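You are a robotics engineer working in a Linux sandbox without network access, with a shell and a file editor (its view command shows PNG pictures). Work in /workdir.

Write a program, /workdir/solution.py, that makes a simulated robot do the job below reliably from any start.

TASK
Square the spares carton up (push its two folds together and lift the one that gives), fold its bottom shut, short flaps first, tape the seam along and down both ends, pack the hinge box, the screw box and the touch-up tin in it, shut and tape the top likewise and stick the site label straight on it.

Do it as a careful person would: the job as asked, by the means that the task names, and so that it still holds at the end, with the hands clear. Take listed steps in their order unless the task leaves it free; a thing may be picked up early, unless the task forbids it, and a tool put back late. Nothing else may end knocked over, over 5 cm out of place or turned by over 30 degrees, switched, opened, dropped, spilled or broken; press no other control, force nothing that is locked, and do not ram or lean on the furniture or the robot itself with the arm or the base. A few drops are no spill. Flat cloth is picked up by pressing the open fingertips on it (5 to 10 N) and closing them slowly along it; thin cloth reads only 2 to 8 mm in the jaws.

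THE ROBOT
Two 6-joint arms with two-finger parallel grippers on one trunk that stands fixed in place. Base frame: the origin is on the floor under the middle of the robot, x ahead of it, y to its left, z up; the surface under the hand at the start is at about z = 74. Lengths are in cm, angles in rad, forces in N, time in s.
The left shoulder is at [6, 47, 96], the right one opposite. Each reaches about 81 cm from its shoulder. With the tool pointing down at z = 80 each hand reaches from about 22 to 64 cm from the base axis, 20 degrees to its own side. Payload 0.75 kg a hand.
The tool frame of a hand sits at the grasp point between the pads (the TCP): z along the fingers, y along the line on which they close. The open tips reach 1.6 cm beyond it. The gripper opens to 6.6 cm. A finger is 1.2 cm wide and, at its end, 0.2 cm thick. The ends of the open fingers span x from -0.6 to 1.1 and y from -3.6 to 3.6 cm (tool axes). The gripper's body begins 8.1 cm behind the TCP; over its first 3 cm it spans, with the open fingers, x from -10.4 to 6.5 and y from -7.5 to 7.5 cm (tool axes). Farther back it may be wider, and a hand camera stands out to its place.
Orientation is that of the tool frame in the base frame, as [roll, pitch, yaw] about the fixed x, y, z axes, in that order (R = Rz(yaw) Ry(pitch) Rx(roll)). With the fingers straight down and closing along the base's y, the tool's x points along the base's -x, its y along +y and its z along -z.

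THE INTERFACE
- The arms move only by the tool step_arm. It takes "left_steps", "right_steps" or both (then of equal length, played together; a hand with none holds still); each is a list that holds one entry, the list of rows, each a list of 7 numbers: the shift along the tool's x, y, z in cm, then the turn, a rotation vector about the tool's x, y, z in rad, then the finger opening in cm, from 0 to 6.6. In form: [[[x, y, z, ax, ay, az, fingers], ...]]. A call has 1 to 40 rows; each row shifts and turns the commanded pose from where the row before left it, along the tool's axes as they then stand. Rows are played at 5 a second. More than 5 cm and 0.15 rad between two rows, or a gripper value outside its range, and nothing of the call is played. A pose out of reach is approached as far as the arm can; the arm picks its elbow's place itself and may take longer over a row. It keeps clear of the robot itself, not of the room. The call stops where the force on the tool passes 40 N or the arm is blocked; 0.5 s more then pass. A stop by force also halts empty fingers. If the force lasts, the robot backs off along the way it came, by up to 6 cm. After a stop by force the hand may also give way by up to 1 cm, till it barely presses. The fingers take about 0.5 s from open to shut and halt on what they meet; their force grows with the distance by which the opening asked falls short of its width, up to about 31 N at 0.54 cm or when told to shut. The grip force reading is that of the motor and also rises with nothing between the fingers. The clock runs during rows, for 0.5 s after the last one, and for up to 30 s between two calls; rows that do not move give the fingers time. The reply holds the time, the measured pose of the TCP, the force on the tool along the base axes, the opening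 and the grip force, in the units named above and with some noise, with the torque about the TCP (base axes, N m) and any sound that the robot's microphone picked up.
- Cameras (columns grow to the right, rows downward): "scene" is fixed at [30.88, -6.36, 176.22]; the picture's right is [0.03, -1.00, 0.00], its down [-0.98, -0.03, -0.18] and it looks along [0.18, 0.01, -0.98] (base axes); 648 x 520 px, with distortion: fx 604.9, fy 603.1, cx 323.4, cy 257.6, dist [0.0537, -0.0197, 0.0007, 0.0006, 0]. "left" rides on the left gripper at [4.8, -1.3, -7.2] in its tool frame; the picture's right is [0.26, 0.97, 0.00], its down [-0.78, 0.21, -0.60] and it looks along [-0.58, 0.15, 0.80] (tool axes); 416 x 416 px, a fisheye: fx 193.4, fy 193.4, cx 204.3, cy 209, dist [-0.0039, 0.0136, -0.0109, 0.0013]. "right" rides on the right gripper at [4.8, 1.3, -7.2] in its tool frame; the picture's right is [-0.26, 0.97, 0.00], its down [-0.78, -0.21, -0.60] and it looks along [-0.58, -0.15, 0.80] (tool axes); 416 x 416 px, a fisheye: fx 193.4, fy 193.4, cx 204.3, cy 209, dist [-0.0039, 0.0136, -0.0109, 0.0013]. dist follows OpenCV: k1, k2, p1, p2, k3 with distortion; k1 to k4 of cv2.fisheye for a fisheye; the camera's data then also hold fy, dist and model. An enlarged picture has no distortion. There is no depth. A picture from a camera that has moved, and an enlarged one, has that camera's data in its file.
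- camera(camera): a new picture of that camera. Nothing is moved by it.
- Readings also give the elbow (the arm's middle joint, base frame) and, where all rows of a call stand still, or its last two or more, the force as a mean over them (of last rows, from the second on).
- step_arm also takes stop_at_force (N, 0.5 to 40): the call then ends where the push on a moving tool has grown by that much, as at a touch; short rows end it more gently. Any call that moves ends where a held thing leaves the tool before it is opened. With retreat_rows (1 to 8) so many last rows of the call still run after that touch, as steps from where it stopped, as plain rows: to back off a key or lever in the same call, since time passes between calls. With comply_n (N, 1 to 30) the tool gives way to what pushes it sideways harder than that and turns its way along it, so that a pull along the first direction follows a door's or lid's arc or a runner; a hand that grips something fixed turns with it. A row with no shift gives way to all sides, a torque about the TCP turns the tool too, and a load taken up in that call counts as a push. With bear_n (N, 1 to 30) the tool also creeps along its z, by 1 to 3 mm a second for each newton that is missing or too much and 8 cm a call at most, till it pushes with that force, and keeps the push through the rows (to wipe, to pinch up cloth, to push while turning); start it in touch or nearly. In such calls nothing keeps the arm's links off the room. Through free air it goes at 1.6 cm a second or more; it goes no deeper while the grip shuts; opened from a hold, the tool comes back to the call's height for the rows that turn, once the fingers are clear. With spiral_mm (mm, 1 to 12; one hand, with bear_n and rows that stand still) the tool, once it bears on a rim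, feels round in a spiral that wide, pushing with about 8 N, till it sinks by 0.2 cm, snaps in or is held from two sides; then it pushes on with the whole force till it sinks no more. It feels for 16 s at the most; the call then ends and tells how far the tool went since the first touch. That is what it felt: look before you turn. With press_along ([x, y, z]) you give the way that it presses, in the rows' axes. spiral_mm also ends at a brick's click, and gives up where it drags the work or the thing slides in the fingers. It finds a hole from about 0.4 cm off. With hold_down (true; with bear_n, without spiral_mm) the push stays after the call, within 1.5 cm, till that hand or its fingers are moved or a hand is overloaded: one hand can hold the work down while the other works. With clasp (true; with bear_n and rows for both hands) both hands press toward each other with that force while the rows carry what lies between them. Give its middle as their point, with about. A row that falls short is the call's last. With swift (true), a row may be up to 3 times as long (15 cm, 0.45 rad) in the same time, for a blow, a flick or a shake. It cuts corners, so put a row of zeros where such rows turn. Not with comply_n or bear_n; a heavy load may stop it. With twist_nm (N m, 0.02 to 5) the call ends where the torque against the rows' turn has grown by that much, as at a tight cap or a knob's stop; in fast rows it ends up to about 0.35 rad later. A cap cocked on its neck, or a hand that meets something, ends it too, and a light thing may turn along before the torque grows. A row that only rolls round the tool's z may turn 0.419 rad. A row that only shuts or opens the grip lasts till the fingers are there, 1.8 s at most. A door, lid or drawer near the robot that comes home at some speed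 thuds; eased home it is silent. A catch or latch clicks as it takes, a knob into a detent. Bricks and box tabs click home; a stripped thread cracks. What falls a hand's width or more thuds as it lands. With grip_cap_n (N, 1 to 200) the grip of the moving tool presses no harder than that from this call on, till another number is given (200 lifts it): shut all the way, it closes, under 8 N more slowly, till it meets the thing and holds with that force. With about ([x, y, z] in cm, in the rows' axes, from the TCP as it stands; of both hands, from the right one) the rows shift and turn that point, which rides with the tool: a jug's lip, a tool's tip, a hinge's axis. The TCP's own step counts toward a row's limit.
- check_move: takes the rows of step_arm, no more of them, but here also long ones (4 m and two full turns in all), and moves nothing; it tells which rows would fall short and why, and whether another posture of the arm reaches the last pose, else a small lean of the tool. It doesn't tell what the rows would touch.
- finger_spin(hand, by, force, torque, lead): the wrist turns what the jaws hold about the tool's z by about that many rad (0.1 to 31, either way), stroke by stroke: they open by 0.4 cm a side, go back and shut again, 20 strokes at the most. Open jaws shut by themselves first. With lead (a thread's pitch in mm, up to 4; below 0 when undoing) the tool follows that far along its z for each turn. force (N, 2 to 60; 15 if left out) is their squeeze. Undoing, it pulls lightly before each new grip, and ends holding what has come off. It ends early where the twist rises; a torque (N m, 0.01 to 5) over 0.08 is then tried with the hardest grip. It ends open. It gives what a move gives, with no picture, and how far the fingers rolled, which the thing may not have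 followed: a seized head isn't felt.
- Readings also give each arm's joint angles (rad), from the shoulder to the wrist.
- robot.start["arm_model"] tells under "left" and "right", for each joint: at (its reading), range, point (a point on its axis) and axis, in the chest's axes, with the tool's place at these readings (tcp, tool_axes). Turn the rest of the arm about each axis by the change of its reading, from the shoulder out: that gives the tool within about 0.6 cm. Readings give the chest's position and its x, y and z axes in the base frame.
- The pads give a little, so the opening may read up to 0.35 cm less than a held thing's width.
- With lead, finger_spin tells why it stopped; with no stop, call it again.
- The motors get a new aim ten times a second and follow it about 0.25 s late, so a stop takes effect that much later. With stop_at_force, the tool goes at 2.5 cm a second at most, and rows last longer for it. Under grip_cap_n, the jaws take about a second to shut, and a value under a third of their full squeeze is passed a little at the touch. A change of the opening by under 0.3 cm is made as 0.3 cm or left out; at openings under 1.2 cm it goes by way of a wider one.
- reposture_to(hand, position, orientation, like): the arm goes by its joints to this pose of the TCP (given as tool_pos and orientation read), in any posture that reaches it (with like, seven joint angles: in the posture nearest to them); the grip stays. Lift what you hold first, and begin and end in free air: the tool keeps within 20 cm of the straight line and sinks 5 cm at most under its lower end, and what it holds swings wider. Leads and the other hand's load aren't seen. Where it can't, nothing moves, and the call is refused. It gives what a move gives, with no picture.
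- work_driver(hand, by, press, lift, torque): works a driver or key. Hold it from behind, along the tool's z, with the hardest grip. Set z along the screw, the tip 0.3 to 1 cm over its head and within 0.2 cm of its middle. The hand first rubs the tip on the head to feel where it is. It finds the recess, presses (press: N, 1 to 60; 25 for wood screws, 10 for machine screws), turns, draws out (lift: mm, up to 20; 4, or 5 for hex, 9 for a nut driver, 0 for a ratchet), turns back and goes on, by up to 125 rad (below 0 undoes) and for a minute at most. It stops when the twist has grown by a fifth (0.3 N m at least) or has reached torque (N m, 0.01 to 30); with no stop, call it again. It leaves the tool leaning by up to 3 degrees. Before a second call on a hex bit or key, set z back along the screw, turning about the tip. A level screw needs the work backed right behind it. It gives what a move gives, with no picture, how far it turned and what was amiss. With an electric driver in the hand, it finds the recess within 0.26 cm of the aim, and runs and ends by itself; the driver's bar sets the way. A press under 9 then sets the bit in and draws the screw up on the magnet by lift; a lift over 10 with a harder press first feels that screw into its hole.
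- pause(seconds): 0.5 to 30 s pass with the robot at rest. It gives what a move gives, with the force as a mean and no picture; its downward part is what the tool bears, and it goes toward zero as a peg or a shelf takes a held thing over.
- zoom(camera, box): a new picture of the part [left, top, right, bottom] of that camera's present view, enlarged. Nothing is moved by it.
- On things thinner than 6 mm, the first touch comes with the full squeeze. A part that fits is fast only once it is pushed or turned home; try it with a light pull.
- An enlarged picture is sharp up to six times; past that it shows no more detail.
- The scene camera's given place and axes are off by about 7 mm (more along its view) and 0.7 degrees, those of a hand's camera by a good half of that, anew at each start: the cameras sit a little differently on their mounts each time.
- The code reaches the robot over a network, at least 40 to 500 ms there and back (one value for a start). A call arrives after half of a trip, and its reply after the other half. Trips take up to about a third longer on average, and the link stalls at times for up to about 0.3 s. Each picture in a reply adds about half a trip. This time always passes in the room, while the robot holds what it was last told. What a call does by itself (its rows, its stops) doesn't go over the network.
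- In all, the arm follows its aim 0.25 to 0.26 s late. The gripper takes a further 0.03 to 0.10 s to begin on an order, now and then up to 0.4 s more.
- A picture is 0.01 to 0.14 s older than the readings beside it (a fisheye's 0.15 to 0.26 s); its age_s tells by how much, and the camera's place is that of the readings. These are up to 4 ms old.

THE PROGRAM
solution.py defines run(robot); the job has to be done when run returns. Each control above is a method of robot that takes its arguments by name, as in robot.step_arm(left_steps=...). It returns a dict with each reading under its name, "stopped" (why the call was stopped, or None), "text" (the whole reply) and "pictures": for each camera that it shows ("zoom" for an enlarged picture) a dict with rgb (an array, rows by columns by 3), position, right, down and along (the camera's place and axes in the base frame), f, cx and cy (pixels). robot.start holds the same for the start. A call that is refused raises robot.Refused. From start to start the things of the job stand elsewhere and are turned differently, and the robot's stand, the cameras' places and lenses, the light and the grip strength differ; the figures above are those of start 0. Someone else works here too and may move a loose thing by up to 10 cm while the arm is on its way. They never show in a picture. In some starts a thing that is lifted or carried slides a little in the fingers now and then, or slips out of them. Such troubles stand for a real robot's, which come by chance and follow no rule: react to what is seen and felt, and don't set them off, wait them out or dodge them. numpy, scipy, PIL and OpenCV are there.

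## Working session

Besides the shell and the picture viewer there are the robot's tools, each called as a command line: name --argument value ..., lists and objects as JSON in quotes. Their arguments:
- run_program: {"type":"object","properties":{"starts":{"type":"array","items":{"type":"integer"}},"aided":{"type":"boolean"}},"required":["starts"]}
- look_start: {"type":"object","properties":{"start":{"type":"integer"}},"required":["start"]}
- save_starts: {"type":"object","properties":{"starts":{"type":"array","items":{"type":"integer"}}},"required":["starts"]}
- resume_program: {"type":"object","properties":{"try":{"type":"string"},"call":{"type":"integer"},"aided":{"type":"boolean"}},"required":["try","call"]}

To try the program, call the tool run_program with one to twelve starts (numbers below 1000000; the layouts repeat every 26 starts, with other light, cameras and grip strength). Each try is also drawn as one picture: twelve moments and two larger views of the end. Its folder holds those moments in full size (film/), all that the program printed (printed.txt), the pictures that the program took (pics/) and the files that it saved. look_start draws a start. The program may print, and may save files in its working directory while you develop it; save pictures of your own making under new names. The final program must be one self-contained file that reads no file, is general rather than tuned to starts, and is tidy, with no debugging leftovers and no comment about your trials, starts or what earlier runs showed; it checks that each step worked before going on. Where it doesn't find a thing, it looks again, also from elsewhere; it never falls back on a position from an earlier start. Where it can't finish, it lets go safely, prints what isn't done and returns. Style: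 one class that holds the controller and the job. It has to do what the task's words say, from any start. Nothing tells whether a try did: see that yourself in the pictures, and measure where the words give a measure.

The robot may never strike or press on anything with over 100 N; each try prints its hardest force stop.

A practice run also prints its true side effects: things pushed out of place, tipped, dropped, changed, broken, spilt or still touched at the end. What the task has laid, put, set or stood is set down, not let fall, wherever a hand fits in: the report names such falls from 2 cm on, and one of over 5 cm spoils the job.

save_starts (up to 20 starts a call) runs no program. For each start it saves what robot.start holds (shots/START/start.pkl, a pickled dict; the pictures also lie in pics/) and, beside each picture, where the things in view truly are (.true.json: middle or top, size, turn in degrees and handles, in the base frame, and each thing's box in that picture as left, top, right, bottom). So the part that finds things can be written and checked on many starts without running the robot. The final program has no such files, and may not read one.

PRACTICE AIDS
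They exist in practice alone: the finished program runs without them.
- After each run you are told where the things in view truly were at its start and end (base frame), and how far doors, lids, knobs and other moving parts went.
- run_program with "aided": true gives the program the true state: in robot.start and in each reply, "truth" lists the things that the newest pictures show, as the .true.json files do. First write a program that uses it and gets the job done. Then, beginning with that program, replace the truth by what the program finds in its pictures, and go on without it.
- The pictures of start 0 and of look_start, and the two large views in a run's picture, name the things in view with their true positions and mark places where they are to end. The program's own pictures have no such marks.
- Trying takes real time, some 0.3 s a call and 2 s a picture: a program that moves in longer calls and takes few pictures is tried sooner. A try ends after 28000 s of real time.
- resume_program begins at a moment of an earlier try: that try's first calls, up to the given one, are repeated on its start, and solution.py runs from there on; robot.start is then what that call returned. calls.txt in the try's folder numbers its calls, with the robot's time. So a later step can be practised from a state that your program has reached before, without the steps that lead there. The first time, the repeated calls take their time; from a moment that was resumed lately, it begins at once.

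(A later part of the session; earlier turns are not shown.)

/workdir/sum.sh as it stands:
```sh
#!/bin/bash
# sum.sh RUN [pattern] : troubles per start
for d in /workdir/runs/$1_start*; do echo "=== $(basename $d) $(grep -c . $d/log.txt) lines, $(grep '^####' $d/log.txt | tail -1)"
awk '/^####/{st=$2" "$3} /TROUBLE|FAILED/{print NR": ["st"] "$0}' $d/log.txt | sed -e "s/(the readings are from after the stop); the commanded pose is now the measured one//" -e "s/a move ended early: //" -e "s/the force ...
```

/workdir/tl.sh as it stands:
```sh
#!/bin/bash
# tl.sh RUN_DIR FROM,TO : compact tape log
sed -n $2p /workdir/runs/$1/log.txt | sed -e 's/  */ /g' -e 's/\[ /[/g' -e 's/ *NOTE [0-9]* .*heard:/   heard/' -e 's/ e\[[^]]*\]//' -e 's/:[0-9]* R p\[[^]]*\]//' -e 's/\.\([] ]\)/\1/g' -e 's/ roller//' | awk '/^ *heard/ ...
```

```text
truly, at the end (base frame, cm): spares carton middle [38.0, -20.3, 87.6], turned -28.0 degrees; hinge box middle [45.0, 31.8, 75.8], turned 1.0 degrees; spares carton inside top [42.1, -12.7, 92.1], turned -28.0 degrees; screw box middle [30.7, 33.7, 75.9], turned 1.0 degrees; touch-up tin middle [33.2, 21.3, 76.0], turned -146.0 degrees; site label middle [58.2, 20.2, 81.5], turned -95.0 degrees; spares carton left bottom flap middle [35.4, -9.2, 92.3], turned to 90.0 degrees (shut 90.0, open 0.0); red tape gun middle [65.7, -20.6, 95.2], turned 138.0 degrees; spares carton left wall middle [31.7, -7.0, 87.6], turned to 87.8 degrees (shut 90.0, open 0.0); spares carton front bottom flap middle [40.1, -16.5, 92.7], turned to 90.3 degrees (shut 90.0, open 0.0); spares carton back bottom flap middle [44.8, -9.1, 92.7], turned to 90.3 degrees (shut 90.0, open 0.0); spares carton back wall middle [46.8, -5.3, 87.6], turned to 92.2 degrees (shut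 90.0, open 0.0); spares carton right bottom flap middle [49.4, -16.4, 92.3], turned to 90.0 degrees (shut 90.0, open 0.0); spares carton left top flap middle [31.7, -7.0, 78.6], turned to -0.0 degrees (shut 90.0, open 0.0); spares carton right wall middle [53.2, -18.6, 87.6], turned to 87.8 degrees (shut 90.0, open 0.0); carton leaflet middle [81.5, -8.7, 87.3], turned -83.0 degrees
truly, parts that move: spares carton left bottom flap turns from 90 (shut) to 0 (open) degrees: 0 at the start, -15.9 to 136.6 on the way, 90 at the end; spares carton front bottom flap turns from 90 (shut) to 0 (open) degrees: 0 at the start, -2.8 to 90.3 on the way, 90.3 at the end; spares carton left wall turns from 90 (shut) to 0 (open) degrees: 2 at the start, 2 to 135 on the way, 87.8 at the end; spares carton left top flap turns from 90 (shut) to 0 (open) degrees: 0 at the start, 0 to 0 on the way, -0 at the end; spares carton front top flap turns from 90 (shut) to 0 (open) degrees: 0 at the start, -1.6 to 1.1 on the way, 0.3 at the end; spares carton back bottom flap turns from 90 (shut) to 0 (open) degrees: 0 at the start, -1 to 90.3 on the way, 90.3 at the end; spares carton back wall turns from 90 (shut) to 0 (open) degrees: 178 at the start, 45 to 178 on the way, 92.2 at the end; spares carton back top flap turns from 90 (shut) to 0 (open) degrees: 0 at the start, 0 to 6.3 on the way, 4.1 at the end

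start 49: the program ran to its end; ended at 208 s after 88 calls; force stops 0; side effects: site hinges is still touched; picture: runs/093_start49/film.png
truly, at the start (base frame, cm): hinge box middle [42.7, 7.1, 75.8], turned 93.0 degrees; spares carton inside top [48.6, -24.8, 82.8], turned -126.0 degrees; screw box middle [35.7, -7.7, 75.9], turned -65.0 degrees; touch-up tin middle [32.4, 5.1, 76.0], turned 14.0 degrees; site label middle [55.9, 1.4, 81.5], turned -95.0 degrees; spares carton back bottom flap middle [34.6, -35.6, 75.2], turned to 0.0 degrees (shut 90.0, open 0.0); spares carton front bottom flap middle [44.6, -21.9, 74.2], turned to 0.0 degrees (shut 90.0, open 0.0); spares carton left bottom flap middle [47.0, -19.2, 74.9], turned to 0.0 degrees (shut 90.0, open 0.0); spares carton right bottom flap middle [32.8, -38.6, 74.5], turned to -0.0 degrees (shut 90.0, open 0.0); label feeder middle [58.5, 1.2, 77.7], turned -95.0 degrees; spares carton back wall middle [42.2, -41.1, 75.2], turned to 178.0 degrees (shut 90.0, open 0.0); spares carton left wall middle [54.3, -24.5, 74.9], turned to 2.0 degrees (shut 90.0, open 0.0); spares carton back top flap middle [49.8, -46.6, 75.2], turned to 0.0 degrees (shut 90.0, open 0.0); spares carton front top flap middle [59.8, -32.9, 74.2], turned to 0.0 degrees (shut 90.0, open 0.0); spares carton left top flap middle [61.5, -29.9, 74.9], turned to 0.0 degrees (shut 90.0, open 0.0)
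truly, at the end (base frame, cm): spares carton middle [52.2, -27.4, 74.2], turned -126.0 degrees; hinge box middle [46.2, -2.2, 75.8], turned 93.0 degrees; spares carton inside top [48.6, -24.8, 82.8], turned -126.0 degrees; screw box middle [35.7, -7.7, 75.9], turned -65.0 degrees; touch-up tin middle [32.4, 5.1, 76.0], turned 14.0 degrees; site label middle [55.9, 1.4, 81.5], turned -95.0 degrees; label feeder middle [58.5, 1.2, 77.7], turned -95.0 degrees; spares carton left bottom flap middle [47.0, -19.2, 74.9], turned to 0.0 degrees (shut 90.0, open 0.0); spares carton front bottom flap middle [44.6, -21.9, 74.2], turned to 0.0 degrees (shut 90.0, open 0.0); spares carton left wall middle [54.3, -24.5, 74.9], turned to 2.0 degrees (shut 90.0, open 0.0); spares carton left top flap middle [61.5, -29.9, 74.9], turned to 0.0 degrees (shut 90.0, open 0.0); spares carton back bottom flap middle [34.6, -35.6, 75.2], turned to 0.0 degrees (shut 90.0, open 0.0); spares carton front top flap middle [59.8, -32.9, 74.2], turned to 0.0 degrees (shut 90.0, open 0.0); spares carton back wall middle [42.2, -41.1, 75.2], turned to 178.0 degrees (shut 90.0, open 0.0); spares carton back top flap middle [49.8, -46.6, 75.2], turned to 0.0 degrees (shut 90.0, open 0.0)
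truly, parts that move: spares carton back bottom flap turns from 90 (shut) to 0 (open) degrees: 0 at the start, 0 to 0 on the way, 0 at the end; spares carton front bottom flap turns from 90 (shut) to 0 (open) degrees: 0 at the start, 0 to 0 on the way, 0 at the end; spares carton left bottom flap turns from 90 (shut) to 0 (open) degrees: 0 at the start, 0 to 0 on the way, 0 at the end; spares carton right bottom flap turns from 90 (shut) to 0 (open) degrees: -0 at the start, -0 to -0 on the way, -0 at the end; spares carton back wall turns from 90 (shut) to 0 (open) degrees: 178 at the start, 178 to 178 on the way, 178 at the end; spares carton left wall turns from 90 (shut) to 0 (open) degrees: 2 at the start, 2 to 2 on the way, 2 at the end; spares carton back top flap turns from 90 (shut) to 0 (open) degrees: 0 at the start, 0 to 0 on the way, 0 at the end; spares carton front top flap turns from 90 (shut) to 0 (open) degrees: 0 at the start, 0 to 0 on the way, 0 at the end

start 42: the program ran to its end; ended at 1260 s after 586 calls; force stops 3, the hardest at 59 N; side effects: site carton back bottom is still touched; site carton front bottom is still touched; picture: runs/093_start42/film.png
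truly, at the start (base frame, cm): spares carton middle [33.0, -15.0, 74.2], turned -53.0 degrees; hinge box middle [41.6, 27.8, 75.8], turned 26.0 degrees; spares carton inside top [29.5, -17.7, 82.8], turned -53.0 degrees; screw box middle [29.2, 3.8, 75.9], turned 88.0 degrees; touch-up tin middle [32.7, 12.1, 76.0], turned -63.0 degrees; site label middle [56.3, 9.8, 81.5], turned -58.0 degrees; spares carton left wall middle [30.9, -12.2, 74.9], turned to 2.0 degrees (shut 90.0, open 0.0); spares carton back wall middle [43.3, -28.6, 75.2], turned to 178.0 degrees (shut 90.0, open 0.0); spares carton front bottom flap middle [25.6, -20.7, 74.2], turned to 0.0 degrees (shut 90.0, open 0.0); spares carton left bottom flap middle [23.8, -17.6, 74.9], turned to 0.0 degrees (shut 90.0, open 0.0); spares carton back bottom flap middle [35.8, -34.2, 75.2], turned to 0.0 degrees (shut 90.0, open 0.0); spares carton front top flap middle [40.5, -9.4, 74.2], turned to 0.0 degrees (shut 90.0, open 0.0); spares carton left top flap middle [38.1, -6.8, 74.9], turned to 0.0 degrees (shut 90.0, open 0.0); spares carton back top flap middle [50.8, -22.9, 75.2], turned to 0.0 degrees (shut 90.0, open 0.0); label feeder middle [58.5, 11.2, 77.7], turned -58.0 degrees; red tape gun middle [40.3, -57.1, 76.9], turned 16.0 degrees
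truly, at the end (base frame, cm): spares carton middle [44.6, -21.6, 87.6], turned -3.0 degrees; hinge box middle [41.6, 27.8, 75.8], turned 26.0 degrees; spares carton inside top [45.0, -13.0, 92.1], turned -3.0 degrees; screw box middle [27.6, 28.5, 75.9], turned 0.0 degrees; touch-up tin middle [35.4, 38.6, 76.0], turned -63.0 degrees; site label middle [56.3, 9.8, 81.5], turned -57.0 degrees; spares carton front bottom flap middle [44.8, -17.3, 92.7], turned to 90.3 degrees (shut 90.0, open 0.0); spares carton back bottom flap middle [45.9, -8.7, 92.7], turned to 90.2 degrees (shut 90.0, open 0.0); spares carton back wall middle [46.1, -4.3, 87.6], turned to 92.3 degrees (shut 90.0, open 0.0); spares carton left bottom flap middle [37.5, -12.7, 92.3], turned to 90.0 degrees (shut 90.0, open 0.0); spares carton right bottom flap middle [53.2, -13.2, 92.3], turned to 90.0 degrees (shut 90.0, open 0.0); spares carton left wall middle [33.2, -12.3, 87.6], turned to 87.7 degrees (shut 90.0, open 0.0); spares carton right wall middle [57.5, -13.6, 87.6], turned to 87.7 degrees (shut 90.0, open 0.0); spares carton back top flap middle [46.1, -4.0, 78.3], turned to -4.4 degrees (shut 90.0, open 0.0); spares carton left top flap middle [33.2, -12.3, 78.6], turned to 0.1 degrees (shut 90.0, open 0.0); label feeder middle [58.5, 11.2, 77.7], turned -57.0 degrees
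truly, parts that move: spares carton left wall turns from 90 (shut) to 0 (open) degrees: 2 at the start, 2 to 135 on the way, 87.7 at the end; spares carton back wall turns from 90 (shut) to 0 (open) degrees: 178 at the start, 45 to 178 on the way, 92.3 at the end; spares carton front bottom flap turns from 90 (shut) to 0 (open) degrees: 0 at the start, -3.4 to 90.3 on the way, 90.3 at the end; spares carton left bottom flap turns from 90 (shut) to 0 (open) degrees: 0 at the start, -14.4 to 138.4 on the way, 90 at the end; spares carton back bottom flap turns from 90 (shut) to 0 (open) degrees: 0 at the start, -1 to 90.3 on the way, 90.2 at the end; spares carton front top flap turns from 90 (shut) to 0 (open) degrees: 0 at the start, -8.3 to 6.6 on the way, 4.8 at the end; spares carton left top flap turns from 90 (shut) to 0 (open) degrees: 0 at the start, 0 to 0.1 on the way, 0.1 at the end; spares carton back top flap turns from 90 (shut) to 0 (open) degrees: 0 at the start, -6.8 to 9.1 on the way, -4.4 at the end

start 34: the program ran to its end; ended at 740 s after 315 calls; force stops 0; side effects: site carton back bottom is still touched; site tape gun is still touched; picture: runs/093_start34/film.png
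truly, at the start (base frame, cm): spares carton middle [44.9, -9.4, 74.2], turned -71.0 degrees; hinge box middle [46.7, 29.8, 75.8], turned -106.0 degrees; spares carton inside top [40.7, -10.9, 82.8], turned -71.0 degrees; screw box middle [32.3, 16.5, 75.9], turned 173.0 degrees; touch-up tin middle [29.8, 31.0, 76.0], turned -164.0 degrees; site label middle [53.5, 14.7, 81.5], turned -91.0 degrees; spares carton left bottom flap middle [35.2, -9.1, 74.9], turned to 0.0 degrees (shut 90.0, open 0.0); spares carton front bottom flap middle [36.0, -12.5, 74.2], turned to 0.0 degrees (shut 90.0, open 0.0); label feeder middle [56.1, 14.6, 77.7], turned -91.0 degrees; spares carton left wall middle [43.7, -6.1, 74.9], turned to 2.0 degrees (shut 90.0, open 0.0); spares carton left top flap middle [52.2, -3.1, 74.9], turned to 0.0 degrees (shut 90.0, open 0.0); spares carton back bottom flap middle [41.7, -28.5, 75.2], turned to 0.0 degrees (shut 90.0, open 0.0); spares carton front top flap middle [53.7, -6.2, 74.2], turned to 0.0 degrees (shut 90.0, open 0.0); spares carton back wall middle [50.5, -25.4, 75.2], turned to 178.0 degrees (shut 90.0, open 0.0); spares carton back top flap middle [59.4, -22.3, 75.2], turned to 0.0 degrees (shut 90.0, open 0.0)
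truly, at the end (base frame, cm): spares carton middle [28.1, -8.5, 87.6], turned -29.0 degrees; hinge box middle [46.7, 29.8, 75.8], turned -106.0 degrees; spares carton inside top [32.3, -0.9, 92.1], turned -29.0 degrees; screw box middle [33.0, 41.6, 75.9], turned -90.0 degrees; touch-up tin middle [29.8, 31.0, 76.0], turned -164.0 degrees; site label middle [53.5, 14.7, 81.5], turned -91.0 degrees; red tape gun middle [63.0, -13.7, 96.9], turned 155.0 degrees; spares carton right bottom flap middle [39.2, -4.7, 92.3], turned to 90.0 degrees (shut 90.0, open 0.0); spares carton right wall middle [43.0, -6.8, 87.6], turned to 89.5 degrees (shut 90.0, open 0.0); spares carton back bottom flap middle [34.5, 2.9, 92.7], turned to 90.3 degrees (shut 90.0, open 0.0); spares carton back wall middle [36.5, 6.7, 87.6], turned to 90.5 degrees (shut 90.0, open 0.0); spares carton front bottom flap middle [30.2, -4.7, 92.8], turned to 89.5 degrees (shut 90.0, open 0.0); spares carton left bottom flap middle [25.4, 2.8, 92.3], turned to 90.0 degrees (shut 90.0, open 0.0); spares carton left wall middle [21.6, 4.9, 87.6], turned to 89.5 degrees (shut 90.0, open 0.0); spares carton front top flap middle [28.1, -8.5, 78.3], turned to 0.9 degrees (shut 90.0, open 0.0); carton leaflet middle [78.3, -23.0, 87.3], turned -92.0 degrees
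truly, parts that move: spares carton left bottom flap turns from 90 (shut) to 0 (open) degrees: 0 at the start, -16.1 to 138.3 on the way, 90 at the end; spares carton front bottom flap turns from 90 (shut) to 0 (open) degrees: 0 at the start, -2.7 to 90.3 on the way, 89.5 at the end; spares carton left wall turns from 90 (shut) to 0 (open) degrees: 2 at the start, 2 to 135 on the way, 89.5 at the end; spares carton left top flap turns from 90 (shut) to 0 (open) degrees: 0 at the start, 0 to 0.9 on the way, 0.8 at the end; spares carton back bottom flap turns from 90 (shut) to 0 (open) degrees: 0 at the start, -0.2 to 90.3 on the way, 90.3 at the end; spares carton front top flap turns from 90 (shut) to 0 (open) degrees: 0 at the start, -0.8 to 2 on the way, 0.9 at the end; spares carton back wall turns from 90 (shut) to 0 (open) degrees: 178 at the start, 45 to 178 on the way, 90.5 at the end; spares carton back top flap turns from 90 (shut) to 0 (open) degrees: 0 at the start, 0 to 9.3 on the way, 1.1 at the end

start 38: the program ran to its end; ended at 1355 s after 598 calls; force stops 0; side effects: none; picture: runs/093_start38/film.png
truly, at the start (base frame, cm): spares carton middle [54.9, -19.5, 74.2], turned -91.0 degrees; hinge box middle [45.2, 0.5, 75.8], turned -90.0 degrees; spares carton inside top [50.4, -19.5, 82.8], turned -91.0 degrees; screw box middle [47.3, 12.0, 75.9], turned -82.0 degrees; touch-up tin middle [57.3, 18.2, 76.0], turned -37.0 degrees; site label middle [63.1, 5.3, 81.5], turned -111.0 degrees; spares carton left bottom flap middle [45.9, -15.9, 74.9], turned to 0.0 degrees (shut 90.0, open 0.0); spares carton front bottom flap middle [45.5, -19.4, 74.2], turned to 0.0 degrees (shut 90.0, open 0.0); spares carton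 left wall middle [54.9, -16.0, 74.9], turned to 2.0 degrees (shut 90.0, open 0.0); spares carton back bottom flap middle [45.2, -36.4, 75.2], turned to 0.0 degrees (shut 90.0, open 0.0); label feeder middle [65.6, 4.4, 77.7], turned -111.0 degrees; spares carton back wall middle [54.6, -36.5, 75.2], turned to 178.0 degrees (shut 90.0, open 0.0); spares carton left top flap middle [63.9, -16.2, 74.9], turned to 0.0 degrees (shut 90.0, open 0.0); spares carton front top flap middle [64.3, -19.7, 74.2], turned to 0.0 degrees (shut 90.0, open 0.0)
truly, at the end (base frame, cm): hinge box middle [45.2, 31.2, 75.8], turned 1.0 degrees; spares carton inside top [39.5, -15.2, 82.8], turned -83.0 degrees; screw box middle [59.0, 29.4, 75.9], turned -90.0 degrees; touch-up tin middle [57.3, 18.2, 76.0], turned -37.0 degrees; site label middle [63.1, 5.3, 81.5], turned -111.0 degrees; spares carton back bottom flap middle [36.5, -31.2, 81.6], turned to 0.0 degrees (shut 90.0, open 0.0); spares carton right bottom flap middle [37.3, -35.4, 77.7], turned to -0.0 degrees (shut 90.0, open 0.0); spares carton back wall middle [45.8, -30.1, 81.6], turned to 155.7 degrees (shut 90.0, open 0.0); spares carton back top flap middle [55.1, -29.0, 81.6], turned to 0.0 degrees (shut 90.0, open 0.0); spares carton left bottom flap middle [34.5, -11.4, 78.0], turned to 0.0 degrees (shut 90.0, open 0.0)
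truly, parts that move: spares carton left bottom flap turns from 90 (shut) to 0 (open) degrees: 0 at the start, 0 to 0 on the way, 0 at the end; spares carton front bottom flap turns from 90 (shut) to 0 (open) degrees: 0 at the start, 0 to 0.5 on the way, 0.5 at the end; spares carton left wall turns from 90 (shut) to 0 (open) degrees: 2 at the start, 2 to 88.7 on the way, 24.3 at the end; spares carton back bottom flap turns from 90 (shut) to 0 (open) degrees: 0 at the start, 0 to 0 on the way, 0 at the end; spares carton back wall turns from 90 (shut) to 0 (open) degrees: 178 at the start, 91.3 to 178 on the way, 155.7 at the end; spares carton left top flap turns from 90 (shut) to 0 (open) degrees: 0 at the start, 0 to 0 on the way, 0 at the end; spares carton front top flap turns from 90 (shut) to 0 (open) degrees: 0 at the start, 0 to 0.2 on the way, 0.2 at the end; spares carton back top flap turns from 90 (shut) to 0 (open) degrees: 0 at the start, 0 to 0 on the way, 0 at the end

start 45: the program ran to its end; ended at 964 s after 503 calls; force stops 0; side effects: none; picture: runs/093_start45/film.png
truly, at the start (base frame, cm): hinge box middle [38.9, 14.6, 75.8], turned -115.0 degrees; spares carton inside top [33.0, -17.3, 82.8], turned -106.0 degrees; screw box middle [39.3, 0.7, 75.9], turned -79.0 degrees; touch-up tin middle [28.7, 2.1, 76.0], turned 103.0 degrees; site label middle [51.7, 8.0, 81.5], turned -82.0 degrees; spares carton left wall middle [38.3, -15.1, 74.9], turned to 2.0 degrees (shut 90.0, open 0.0); spares carton left bottom flap middle [29.6, -12.7, 74.9], turned to 0.0 degrees (shut 90.0, open 0.0); spares carton front bottom flap middle [28.3, -15.9, 74.2], turned to 0.0 degrees (shut 90.0, open 0.0); spares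 carton left top flap middle [47.0, -17.5, 74.9], turned to 0.0 degrees (shut 90.0, open 0.0); spares carton front top flap middle [46.4, -21.0, 74.2], turned to 0.0 degrees (shut 90.0, open 0.0); spares carton back wall middle [32.7, -34.8, 75.2], turned to 178.0 degrees (shut 90.0, open 0.0); spares carton back bottom flap middle [23.7, -32.3, 75.2], turned to 0.0 degrees (shut 90.0, open 0.0); spares carton back top flap middle [41.8, -37.4, 75.2], turned to 0.0 degrees (shut 90.0, open 0.0); label feeder middle [54.3, 8.4, 77.7], turned -82.0 degrees
truly, at the end (base frame, cm): hinge box middle [58.1, 25.1, 75.8], turned 90.0 degrees; spares carton inside top [40.3, -12.8, 82.8], turned -79.0 degrees; screw box middle [28.0, 25.7, 75.9], turned -90.0 degrees; touch-up tin middle [48.3, 27.5, 76.0], turned 104.0 degrees; site label middle [51.7, 8.0, 81.5], turned -82.0 degrees; spares carton back bottom flap middle [38.8, -30.4, 75.2], turned to 0.0 degrees (shut 90.0, open 0.0); red tape gun middle [43.0, -56.9, 76.9], turned 0.0 degrees; spares carton back wall middle [48.0, -28.6, 75.2], turned to 178.0 degrees (shut 90.0, open 0.0)
truly, parts that move: spares carton left wall turns from 90 (shut) to 0 (open) degrees: 2 at the start, 2 to 2 on the way, 2 at the end; spares carton left bottom flap turns from 90 (shut) to 0 (open) degrees: 0 at the start, 0 to 0 on the way, 0 at the end; spares carton front bottom flap turns from 90 (shut) to 0 (open) degrees: 0 at the start, 0 to 0.1 on the way, 0 at the end; spares carton left top flap turns from 90 (shut) to 0 (open) degrees: 0 at the start, 0 to 0 on the way, 0 at the end; spares carton front top flap turns from 90 (shut) to 0 (open) degrees: 0 at the start, 0 to 0.1 on the way, 0 at the end; spares carton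 back wall turns from 90 (shut) to 0 (open) degrees: 178 at the start, 178 to 178 on the way, 178 at the end; spares carton back bottom flap turns from 90 (shut) to 0 (open) degrees: 0 at the start, 0 to 0 on the way, 0 at the end; spares carton back top flap turns from 90 (shut) to 0 (open) degrees: 0 at the start, 0 to 0 on the way, 0 at the end
Stopping, as a move ended early: stopped in row 10 (right hand): the arm was blocked (hand on something outside); the commanded pose is now the measured one. Not done: square the carton up, stand it bottom up, fold the short bottom flaps, shut and tape the bottom, turn it over, pack the hinge box, pack the screw box, pack the tin, fold the short top flaps, shut and tape the top, peel the label off, stick it on.

start 35: the program ran to its end; ended at 334 s after 159 calls; force stops 1, the hardest at 40 N; side effects: site hinges is still touched; picture: runs/093_start35/film.png
truly, at the start (base frame, cm): spares carton middle [43.4, -3.6, 74.2], turned -106.0 degrees; hinge box middle [36.6, 25.3, 75.8], turned -12.0 degrees; spares carton inside top [39.2, -2.4, 82.8], turned -106.0 degrees; screw box middle [42.5, 33.8, 75.9], turned 91.0 degrees; touch-up tin middle [32.5, 34.3, 76.0], turned -15.0 degrees; site label middle [50.5, 23.0, 81.5], turned -90.0 degrees; spares carton left bottom flap middle [35.8, 2.3, 74.9], turned to 0.0 degrees (shut 90.0, open 0.0); spares carton front bottom flap middle [34.4, -1.0, 74.2], turned to 0.0 degrees (shut 90.0, open 0.0); spares carton back bottom flap middle [29.8, -17.3, 75.2], turned to 0.0 degrees (shut 90.0, open 0.0); spares carton left wall middle [44.4, -0.2, 74.9], turned to 2.0 degrees (shut 90.0, open 0.0); label feeder middle [53.1, 23.0, 77.7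], turned -90.0 degrees; spares carton back wall middle [38.8, -19.9, 75.2], turned to 178.0 degrees (shut 90.0, open 0.0); spares carton left top flap middle [53.1, -2.7, 74.9], turned to 0.0 degrees (shut 90.0, open 0.0); spares carton front top flap middle [52.5, -6.1, 74.2], turned to 0.0 degrees (shut 90.0, open 0.0); spares carton back top flap middle [47.8, -22.5, 75.2], turned to 0.0 degrees (shut 90.0, open 0.0)
truly, at the end (base frame, cm): spares carton middle [43.4, -3.6, 74.2], turned -106.0 degrees; hinge box middle [37.8, 26.7, 76.9], turned 162.0 degrees; spares carton inside top [39.2, -2.4, 82.8], turned -106.0 degrees; screw box middle [42.5, 33.8, 75.9], turned 91.0 degrees; touch-up tin middle [32.5, 34.3, 76.0], turned -15.0 degrees; site label middle [50.5, 23.0, 81.5], turned -90.0 degrees; label feeder middle [53.1, 23.0, 77.7], turned -90.0 degrees; spares carton left bottom flap middle [35.8, 2.3, 74.9], turned to 0.0 degrees (shut 90.0, open 0.0); spares carton left wall middle [44.4, -0.2, 74.9], turned to 2.0 degrees (shut 90.0, open 0.0); spares carton front bottom flap middle [34.4, -1.0, 74.2], turned to 0.0 degrees (shut 90.0, open 0.0); spares carton left top flap middle [53.1, -2.7, 74.9], turned to 0.0 degrees (shut 90.0, open 0.0); spares carton front top flap middle [52.5, -6.1, 74.2], turned to 0.0 degrees (shut 90.0, open 0.0); red tape gun middle [40.9, -43.3, 76.9], turned 5.0 degrees; spares carton right bottom flap middle [29.2, -20.8, 74.5], turned to -0.0 degrees (shut 90.0, open 0.0); spares carton back wall middle [38.8, -19.9, 75.2], turned to 178.0 degrees (shut 90.0, open 0.0); spares carton back bottom flap middle [29.8, -17.3, 75.2], turned to 0.0 degrees (shut 90.0, open 0.0)
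truly, parts that move: spares carton left bottom flap turns from 90 (shut) to 0 (open) degrees: 0 at the start, 0 to 0 on the way, 0 at the end; spares carton front bottom flap turns from 90 (shut) to 0 (open) degrees: 0 at the start, 0 to 0 on the way, 0 at the end; spares carton back bottom flap turns from 90 (shut) to 0 (open) degrees: 0 at the start, 0 to 0 on the way, 0 at the end; spares carton left wall turns from 90 (shut) to 0 (open) degrees: 2 at the start, 2 to 2 on the way, 2 at the end; spares carton back wall turns from 90 (shut) to 0 (open) degrees: 178 at the start, 178 to 178 on the way, 178 at the end; spares carton left top flap turns from 90 (shut) to 0 (open) degrees: 0 at the start, 0 to 0 on the way, 0 at the end; spares carton front top flap turns from 90 (shut) to 0 (open) degrees: 0 at the start, 0 to 0 on the way, 0 at the end; spares carton back top flap turns from 90 (shut) to 0 (open) degrees: 0 at the start, 0 to 0 on the way, 0 at the end

start 48: the program ran to its end; ended at 1123 s after 511 calls; force stops 0; side effects: none; picture: runs/093_start48/film.png
truly, at the start (base frame, cm): spares carton middle [40.8, -4.0, 74.2], turned -86.0 degrees; hinge box middle [43.0, 20.3, 75.8], turned 78.0 degrees; spares carton inside top [36.3, -4.3, 82.8], turned -86.0 degrees; screw box middle [31.1, 21.6, 75.9], turned -116.0 degrees; touch-up tin middle [36.2, 37.7, 76.0], turned 120.0 degrees; site label middle [53.7, 27.2, 81.5], turned -103.0 degrees; label feeder middle [56.3, 26.6, 77.7], turned -103.0 degrees; spares carton left bottom flap middle [31.6, -1.1, 74.9], turned to 0.0 degrees (shut 90.0, open 0.0); spares carton front bottom flap middle [31.4, -4.7, 74.2], turned to 0.0 degrees (shut 90.0, open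 0.0); spares carton left wall middle [40.6, -0.5, 74.9], turned to 2.0 degrees (shut 90.0, open 0.0); spares carton back bottom flap middle [32.6, -21.6, 75.2], turned to 0.0 degrees (shut 90.0, open 0.0); spares carton left top flap middle [49.5, 0.1, 74.9], turned to 0.0 degrees (shut 90.0, open 0.0); spares carton back wall middle [41.9, -21.0, 75.2], turned to 178.0 degrees (shut 90.0, open 0.0); spares carton front top flap middle [50.2, -3.4, 74.2], turned to 0.0 degrees (shut 90.0, open 0.0); spares carton back top flap middle [51.3, -20.4, 75.2], turned to 0.0 degrees (shut 90.0, open 0.0)
truly, at the end (base frame, cm): spares carton middle [40.7, -17.5, 79.2], turned 145.0 degrees; site label middle [48.4, -6.9, 84.5], turned -126.0 degrees; red tape gun middle [44.1, -42.8, 76.9], turned 2.0 degrees; spares carton front top flap middle [43.2, -13.9, 84.3], turned to 90.2 degrees (shut 90.0, open 0.0); spares carton left top flap middle [51.8, -14.8, 83.9], turned to 90.0 degrees (shut 90.0, open 0.0); label feeder middle [56.3, 26.6, 77.7], turned -103.0 degrees
truly, parts that move: spares carton left bottom flap turns from 90 (shut) to 0 (open) degrees: 0 at the start, -16 to 136.6 on the way, 89.7 at the end; spares carton front bottom flap turns from 90 (shut) to 0 (open) degrees: 0 at the start, -3.1 to 90.3 on the way, 90 at the end; spares carton left wall turns from 90 (shut) to 0 (open) degrees: 2 at the start, 2 to 135 on the way, 87.8 at the end; spares carton back bottom flap turns from 90 (shut) to 0 (open) degrees: 0 at the start, -1.4 to 90.3 on the way, 90 at the end; spares carton left top flap turns from 90 (shut) to 0 (open) degrees: 0 at the start, 0 to 129.8 on the way, 90 at the end; spares carton back wall turns from 90 (shut) to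 0 (open) degrees: 178 at the start, 45 to 178 on the way, 92.2 at the end; spares carton front top flap turns from 90 (shut) to 0 (open) degrees: 0 at the start, -8.7 to 90.3 on the way, 90.2 at the end; spares carton back top flap turns from 90 (shut) to 0 (open) degrees: 0 at the start, -2.1 to 90.3 on the way, 90.3 at the end
The carton is packed, taped and labelled.

start 31: the program ran to its end; ended at 347 s after 158 calls; force stops 0; side effects: none; picture: runs/093_start31/film.png
truly, at the start (base frame, cm): spares carton middle [37.1, -19.2, 74.2], turned -88.0 degrees; hinge box middle [44.0, 6.7, 75.8], turned -87.0 degrees; spares carton inside top [32.7, -19.3, 82.8], turned -88.0 degrees; screw box middle [33.9, 4.1, 75.9], turned -132.0 degrees; touch-up tin middle [36.5, 21.0, 76.0], turned 161.0 degrees; site label middle [52.0, 13.2, 81.5], turned -87.0 degrees; spares carton left wall middle [37.0, -15.6, 74.9], turned to 2.0 degrees (shut 90.0, open 0.0); spares carton left top flap middle [46.0, -15.3, 74.9], turned to 0.0 degrees (shut 90.0, open 0.0); spares carton left bottom flap middle [28.0, -15.9, 74.9], turned to 0.0 degrees (shut 90.0, open 0.0); spares carton front top flap middle [46.5, -18.8, 74.2], turned to 0.0 degrees (shut 90.0, open 0.0); spares carton front bottom flap middle [27.7, -19.5, 74.2], turned to 0.0 degrees (shut 90.0, open 0.0); spares carton back wall middle [37.7, -36.1, 75.2], turned to 178.0 degrees (shut 90.0, open 0.0); label feeder middle [54.6, 13.3, 77.7], turned -87.0 degrees; spares carton back top flap middle [47.1, -35.8, 75.2], turned to 0.0 degrees (shut 90.0, open 0.0); spares carton back bottom flap middle [28.3, -36.4, 75.2], turned to 0.0 degrees (shut 90.0, open 0.0); carton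 leaflet middle [72.6, -13.4, 87.3], turned -91.0 degrees
truly, at the end (base frame, cm): spares carton middle [37.1, -19.2, 74.2], turned -88.0 degrees; hinge box middle [44.0, 6.7, 75.8], turned -87.0 degrees; spares carton inside top [32.7, -19.3, 82.8], turned -88.0 degrees; screw box middle [33.9, 4.1, 75.9], turned -132.0 degrees; touch-up tin middle [36.5, 21.0, 76.0], turned 161.0 degrees; site label middle [52.0, 13.2, 81.5], turned -87.0 degrees; spares carton back bottom flap middle [28.3, -36.4, 75.2], turned to 0.0 degrees (shut 90.0, open 0.0); spares carton back wall middle [37.7, -36.1, 75.2], turned to 178.0 degrees (shut 90.0, open 0.0); spares carton back top flap middle [47.1, -35.8, 75.2], turned to 0.0 degrees (shut 90.0, open 0.0); spares carton front bottom flap middle [27.7, -19.5, 74.2], turned to 0.0 degrees (shut 90.0, open 0.0); red tape gun middle [52.2, -57.2, 76.9], turned 18.0 degrees; spares carton left bottom flap middle [28.0, -15.9, 74.9], turned to 0.0 degrees (shut 90.0, open 0.0); spares carton left wall middle [37.0, -15.6, 74.9], turned to 2.0 degrees (shut 90.0, open 0.0)
truly, parts that move: spares carton left wall turns from 90 (shut) to 0 (open) degrees: 2 at the start, 2 to 2 on the way, 2 at the end; spares carton left top flap turns from 90 (shut) to 0 (open) degrees: 0 at the start, 0 to 0 on the way, 0 at the end; spares carton left bottom flap turns from 90 (shut) to 0 (open) degrees: 0 at the start, 0 to 0 on the way, 0 at the end; spares carton front top flap turns from 90 (shut) to 0 (open) degrees: 0 at the start, 0 to 0 on the way, 0 at the end; spares carton front bottom flap turns from 90 (shut) to 0 (open) degrees: 0 at the start, 0 to 0 on the way, 0 at the end; spares carton back wall turns from 90 (shut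) to 0 (open) degrees: 178 at the start, 178 to 178 on the way, 178 at the end; spares carton back top flap turns from 90 (shut) to 0 (open) degrees: 0 at the start, 0 to 0 on the way, 0 at the end; spares carton back bottom flap turns from 90 (shut) to 0 (open) degrees: 0 at the start, 0 to 0 on the way, 0 at the end
```

```bash
cd /workdir; W=170 N=6 ./sum.sh 093
```

```text
=== 093_start31 97 lines, #### 0 survey t=0 cpu=1 mem=96
29: [0 survey]  the carton was moved during the survey [survey, 1613]
62: [0 survey]  the carton was moved during the survey [survey, 1613]
95: [0 survey]  the carton was moved during the survey [survey, 1613]
97: [0 survey] FAILED repeatedly
=== 093_start34 301 lines, #### 6 shut t=317 cpu=34 mem=216
227: [6 shut]  the tape does not take [tape, 1906, coax, 1346]
265: [6 shut]  the tape does not take [tape, 1906, coax, 1346]
299: [6 shut]  the tape does not take [tape, 1906, coax, 1346]
301: [6 shut] FAILED repeatedly
=== 093_start35 149 lines, #### 2 make_room t=109 cpu=22 mem=218
45: [2 make_room]  stopped in row 7 left hand:  40 N  [make_room, 1671, pick, 1701]
113: [2 make_room]  the hinge box is not in the jaws [make_room, 1671, pick, 1702, check_width, 1711]
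127: [2 make_room]  the hinge box is not in the jaws [make_room, 1671, pick, 1702, check_width, 1711]
147: [2 make_room]  the hinge box is not in the jaws [make_room, 1671, pick, 1702, check_width, 1711]
149: [2 make_room] FAILED repeatedly
=== 093_start38 503 lines, #### 3 square_up t=202 cpu=18 mem=218
97: [3 square_up]  the carton is still flat [square_up, 1787, transform, 1797]
238: [3 square_up]  the flat carton does not give [square_up, 1781, lever, 1775]
379: [3 square_up]  the flat carton does not give [square_up, 1781, lever, 1775]
501: [3 square_up]  the flat carton does not give [square_up, 1781, lever, 1775]
503: [3 square_up] FAILED repeatedly
=== 093_start42 559 lines, #### 8 pack_hinge t=1144 cpu=71 mem=219
111: [3 square_up]  the carton is still flat [square_up, 1787, transform, 1797]
157: [3 square_up]  the carton is still flat [square_up, 1787, transform, 1797]
295: [6 shut]  stopped in row 5 left hand:  59 N  [shut, 1911, fold_longs, 1847]
341: [6 shut]  the tape does not take [tape, 1906, coax, 1346]
380: [6 shut]  the tape does not take [tape, 1906, coax, 1346]
497: [7 turn_over]  stopped in row 3 left hand:  45 N  [turn_over, 1863, transform, 1793]
=== 093_start45 450 lines, #### 3 square_up t=189 cpu=27 mem=217
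144: [3 square_up]  the carton is still flat [square_up, 1787, transform, 1797]
277: [3 square_up]  stopped in row 10 right hand: the arm was blocked hand on something outside; the commanded pose is now the measured one [square_up, 1781, lever, 1766]
310: [3 square_up]  the carton is still flat [square_up, 1787, transform, 1797]
442: [3 square_up]  stopped in row 10 right hand: the arm was blocked hand on something outside; the commanded pose is now the measured one [square_up, 1781, lever, 1766]
444: [3 square_up] FAILED square_up
=== 093_start48 522 lines, #### 14 stick_label t=1058 cpu=59 mem=218
=== 093_start49 77 lines, #### 2 make_room t=120 cpu=24 mem=218
45: [2 make_room]  the hinge box is not in the jaws [make_room, 1671, pick, 1702, check_width, 1711]
62: [2 make_room]  the hinge box is not in the jaws [make_room, 1671, pick, 1702, check_width, 1711]
75: [2 make_room]  the hinge box is not in the jaws [make_room, 1671, pick, 1702, check_width, 1711]
77: [2 make_room] FAILED repeatedly
=== 093_start53 551 lines, #### 14 stick_label t=1304 cpu=59 mem=216
201: [6 shut]  the tape does not take [tape, 1906, coax, 1346]
=== 093_start55 563 lines, #### 14 stick_label t=1114 cpu=57 mem=219
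92: [3 square_up]  the carton is still flat [square_up, 1787, transform, 1797]
=== 093_start63 301 lines, #### 6 shut t=329 cpu=26 mem=215
213: [6 shut]  the tape does not take [tape, 1906, coax, 1346]
256: [6 shut]  the tape does not take [tape, 1906, coax, 1346]
299: [6 shut]  the tape does not take [tape, 1906, coax, 1346]
301: [6 shut] FAILED repeatedly
=== 093_start70 322 lines, #### 6 shut t=351 cpu=30 mem=218
196: [6 shut]  stopped in row 4 left hand:  42 N  [shut, 1911, fold_longs, 1847]
242: [6 shut]  the tape does not take [tape, 1906, coax, 1346]
282: [6 shut]  the tape does not take [tape, 1906, coax, 1346]
320: [6 shut]  the tape does not take [tape, 1906, coax, 1346]
322: [6 shut] FAILED repeatedly
```

```bash
cd /workdir; ./tl.sh 093_start34 200,228; echo; ./tl.sh 093_start63 188,213; echo; ./tl.sh 093_start53 178,201
```

```text
[216] coax F[5 -3 -8] w2.36 [-12.2 1.3 -0.2] aim [-13.6 1.7 0 ] s125
[217] tape F[9 1 -3] w2.17 [-12.4 1.7 2.4] aim [-11.2 1.7 2.4] s88   heard rip
[218] tape F[2 -2 -2] w2.17 [-13 2.5 -0.2] aim [-11.1 1.7 1.3] s86
[219] tape F[12 0 -6] w2.2 [-12.2 2.8 -0.7] aim [-8.9 1.7 1.3] s83   heard rip
[220] tape F[11 -0 -6] w2.33 [-10.4 3.1 -0.7] aim [-6.8 1.7 1.3] s81
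[221] coax F[11 -0 -6] w2.36 [-10 2.8 -0.8] aim [-6.4 1.4 1.3] s81   heard rip, rip
[222] tape F[13 -0 -7] w2.45 [-9 2.9 -0.7] aim [-4.7 1.4 1.3] s78
[223] coax F[14 0 -6] w2.45 [-8.8 2.5 -0.8] aim [-4.3 1 1.3] s78   heard rip, rip
[224] tape F[14 1 -6] w2.57 [-7.6 2.6 -0.8] aim [-2.6 1 1.3] s76   heard rip
[225] tape:1906 L p[35.8 -4.8 94.7] F[-4 6 4] w4.65
[226] tape:1906 L p[45.2 3.2 97.5] F[3 -1 2] w0.0   heard snap
[227] tape:1906 L p[43.7 -0.4 94.7] F[-6 5 0] w0.0
[228] tape:1906 L p[43.9 -0.5 94.5] F[4 -2 23] w0.0
[229] tape F[7 4 -6] w2.17 [-0.7 1 -0.8] aim [-0.6 0.4 1.3] s80
[230] coax F[1 -1 -1] w2.17 [-0.7 1 -0.7] aim [-0.6 0.4 1.3] s79
[231] coax F[1 -0 -2] w2.17 [-0.7 1.1 -0.7] aim [-0.6 0.4 1.3] s80
[232] coax F[-1 -1 -2] w2.17 [-0.8 2 -0.6] aim [-0.6 1.5 1.3] s80
[233] coax F[0 -1 -3] w2.17 [-0.6 -0.1 -0.9] aim [-0.6 -0.7 1.3] s80
[234] coax F[-0 0 -2] w2.17 [-0.7 1.1 -0.9] aim [-0.6 0.4 1.3] s80
[235] coax F[1 0 -2] w2.17 [-0.8 3.4 -1 ] aim [-0.6 2.6 1.3] s80
[236] coax F[0 0 -1] w2.17 [-0.6 -1.1 -1.1] aim [-0.6 -1.8 1.3] s80
TROUBLE the tape does not take [('tape', 1906), ('coax', 1346)]

 seam scene [4.17 -0.18 0 ]
== 6t call 198 t 432
[199] take_gun F[-0 1 3] w5.49
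 find gun share [0.83] [56.3 -57 -0.9] true [55.5 -57 -1 ]
[201] take_gun F[-0 -1 3] w5.49
[202] take_gun F[1 -1 3] w2.18
[203] take_gun F[6 -4 -9] w2.18 [-50.6 35.8 -8.5] aim [-50.7 36 -9 ] s0
 slip [0.22 0.42 0.65 0.65 0.72 0.21] [-0.09 0 -1.78] swing 4.2
 gun in hand (age 0): centre [-0.2 0.1 -0.2] handle [-0.3 0.1 -0.5] pivot -2.1
[207] tape F[5 1 -0] w2.18 [-7.3 14.4 34.2] aim [-7.5 14.4 34.5] s-174
[209] tape F[-7 -3 -2] w2.18 [-15.4 0.2 -6 ] aim [-16 0 -5] s113
 slip [0.86 0.67 0.7 0.68 0.71 0.5 ] [0.49 0 -0.16] swing -0.7
 gun in hand (age 0): centre [-0.3 -0.4 -0.2] handle [-0.3 -0.5 0.2] pivot 2.8
[212] tape F[1 0 -2] w2.18 [-16.2 0.1 -5.5] aim [-16 -0 -5] s112
[213] tape F[-6 -2 -3] w2.18 [-14.5 -0.2 -4.3] aim [-14.4 0 -4.7] s121
[214] tape F[5 -3 -1] w2.32 [-12 -0.2 -4.3] aim [-13.6 0 -4.5] s126   heard rip
[215] tape F[6 -2 -9] w2.34 [-11.9 -0.3 -2.1] aim [-13.6 -0.2 -2 ] s125
[216] coax F[5 -1 -10] w2.39 [-11.5 -0.7 -1.5] aim [-13.6 -0.4 -1.5] s125
[217] coax F[4 -1 -9] w2.41 [-11.5 -0.7 -1.5] aim [-13.6 -0.5 -1.5] s125
[218] coax F[5 -1 -9] w2.41 [-11.6 0.3 -1.6] aim [-13.6 0.5 -1.5] s125
[219] coax F[5 -1 -9] w2.44 [-11.5 -2 -1.5] aim [-13.6 -1.7 -1.5] s125
[220] coax F[6 -1 -9] w2.44 [-11.5 -0.9 -1.5] aim [-13.6 -0.6 -1.5] s125
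[221] coax F[6 -1 -8] w2.44 [-11.5 1.3 -1.5] aim [-13.6 1.6 -1.5] s125
[222] coax F[5 -1 -10] w2.46 [-11.5 -3.1 -1.5] aim [-13.6 -2.8 -1.5] s125
TROUBLE the tape does not take [('tape', 1906), ('coax', 1346)]

 gun in hand (age 0): centre [-0.1 -0.2 -0.2] handle [-0.1 -0.3 -0.2] pivot -0.2
[193] tape F[-6 -0 -2] w2.18 [-14.5 0 -4.6] aim [-14.4 -0 -4.7] s121
[194] tape F[3 -4 -3] w2.26 [-12.7 -0.1 -4.4] aim [-13.6 0 -4.5] s125   heard rip
[195] tape F[5 -2 -9] w2.29 [-12.3 0 -2.2] aim [-13.6 0.1 -2 ] s125   heard rip
[196] tape F[5 -3 -9] w2.3 [-12.2 0.2 -0.5] aim [-13.6 0.3 -0.3] s125
[197] coax F[5 -3 -9] w2.32 [-12.2 0.2 -0.2] aim [-13.6 0.4 0.1] s125
[198] coax F[5 -3 -9] w2.32 [-12.3 0.2 -0.2] aim [-13.6 0.5 0.1] s125
[199] coax F[6 -2 -9] w2.33 [-12.3 1.5 -0.3] aim [-13.6 1.6 0.1] s124
[200] coax F[6 -2 -9] w2.38 [-12.1 -0.9 -0.4] aim [-13.6 -0.6 0.1] s124
[201] coax F[5 -3 -9] w2.32 [-12.1 0.4 -0.3] aim [-13.6 0.6 0.1] s124
[202] coax F[6 -3 -9] w2.24 [-12.6 2.6 -0.5] aim [-13.6 2.7 0.1] s124   heard rip
[203] tape F[9 2 -4] w2.17 [-11.6 2.7 1.8] aim [-11.2 2.5 2.4] s89
[204] tape F[1 -1 -1] w2.17 [-12.2 3.3 -0.4] aim [-11.1 2.5 1.3] s88
[205] coax F[1 -1 -1] w2.17 [-12.2 3.4 -0.8] aim [-11.1 2.5 1.3] s88
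[206] coax F[1 -1 -1] w2.17 [-12.2 3.4 -0.9] aim [-11.1 2.5 1.3] s88
[207] coax F[0 -0 -1] w2.17 [-12.2 4.6 -0.8] aim [-11.1 3.6 1.3] s88
[208] coax F[0 -1 -0] w2.17 [-12.2 2.3 -1 ] aim [-11.1 1.4 1.3] s87
[209] coax F[1 -1 -1] w2.17 [-12.2 3.6 -1.3] aim [-11.1 2.5 1.3] s88
[210] coax F[1 -0 -1] w2.16 [-12.2 5.8 -1 ] aim [-11.1 4.7 1.3] s88
[211] coax F[1 -1 -1] w2.16 [-12.3 1.4 -1.2] aim [-11.1 0.3 1.3] s87
TROUBLE the tape does not take [('tape', 1906), ('coax', 1346)]
```

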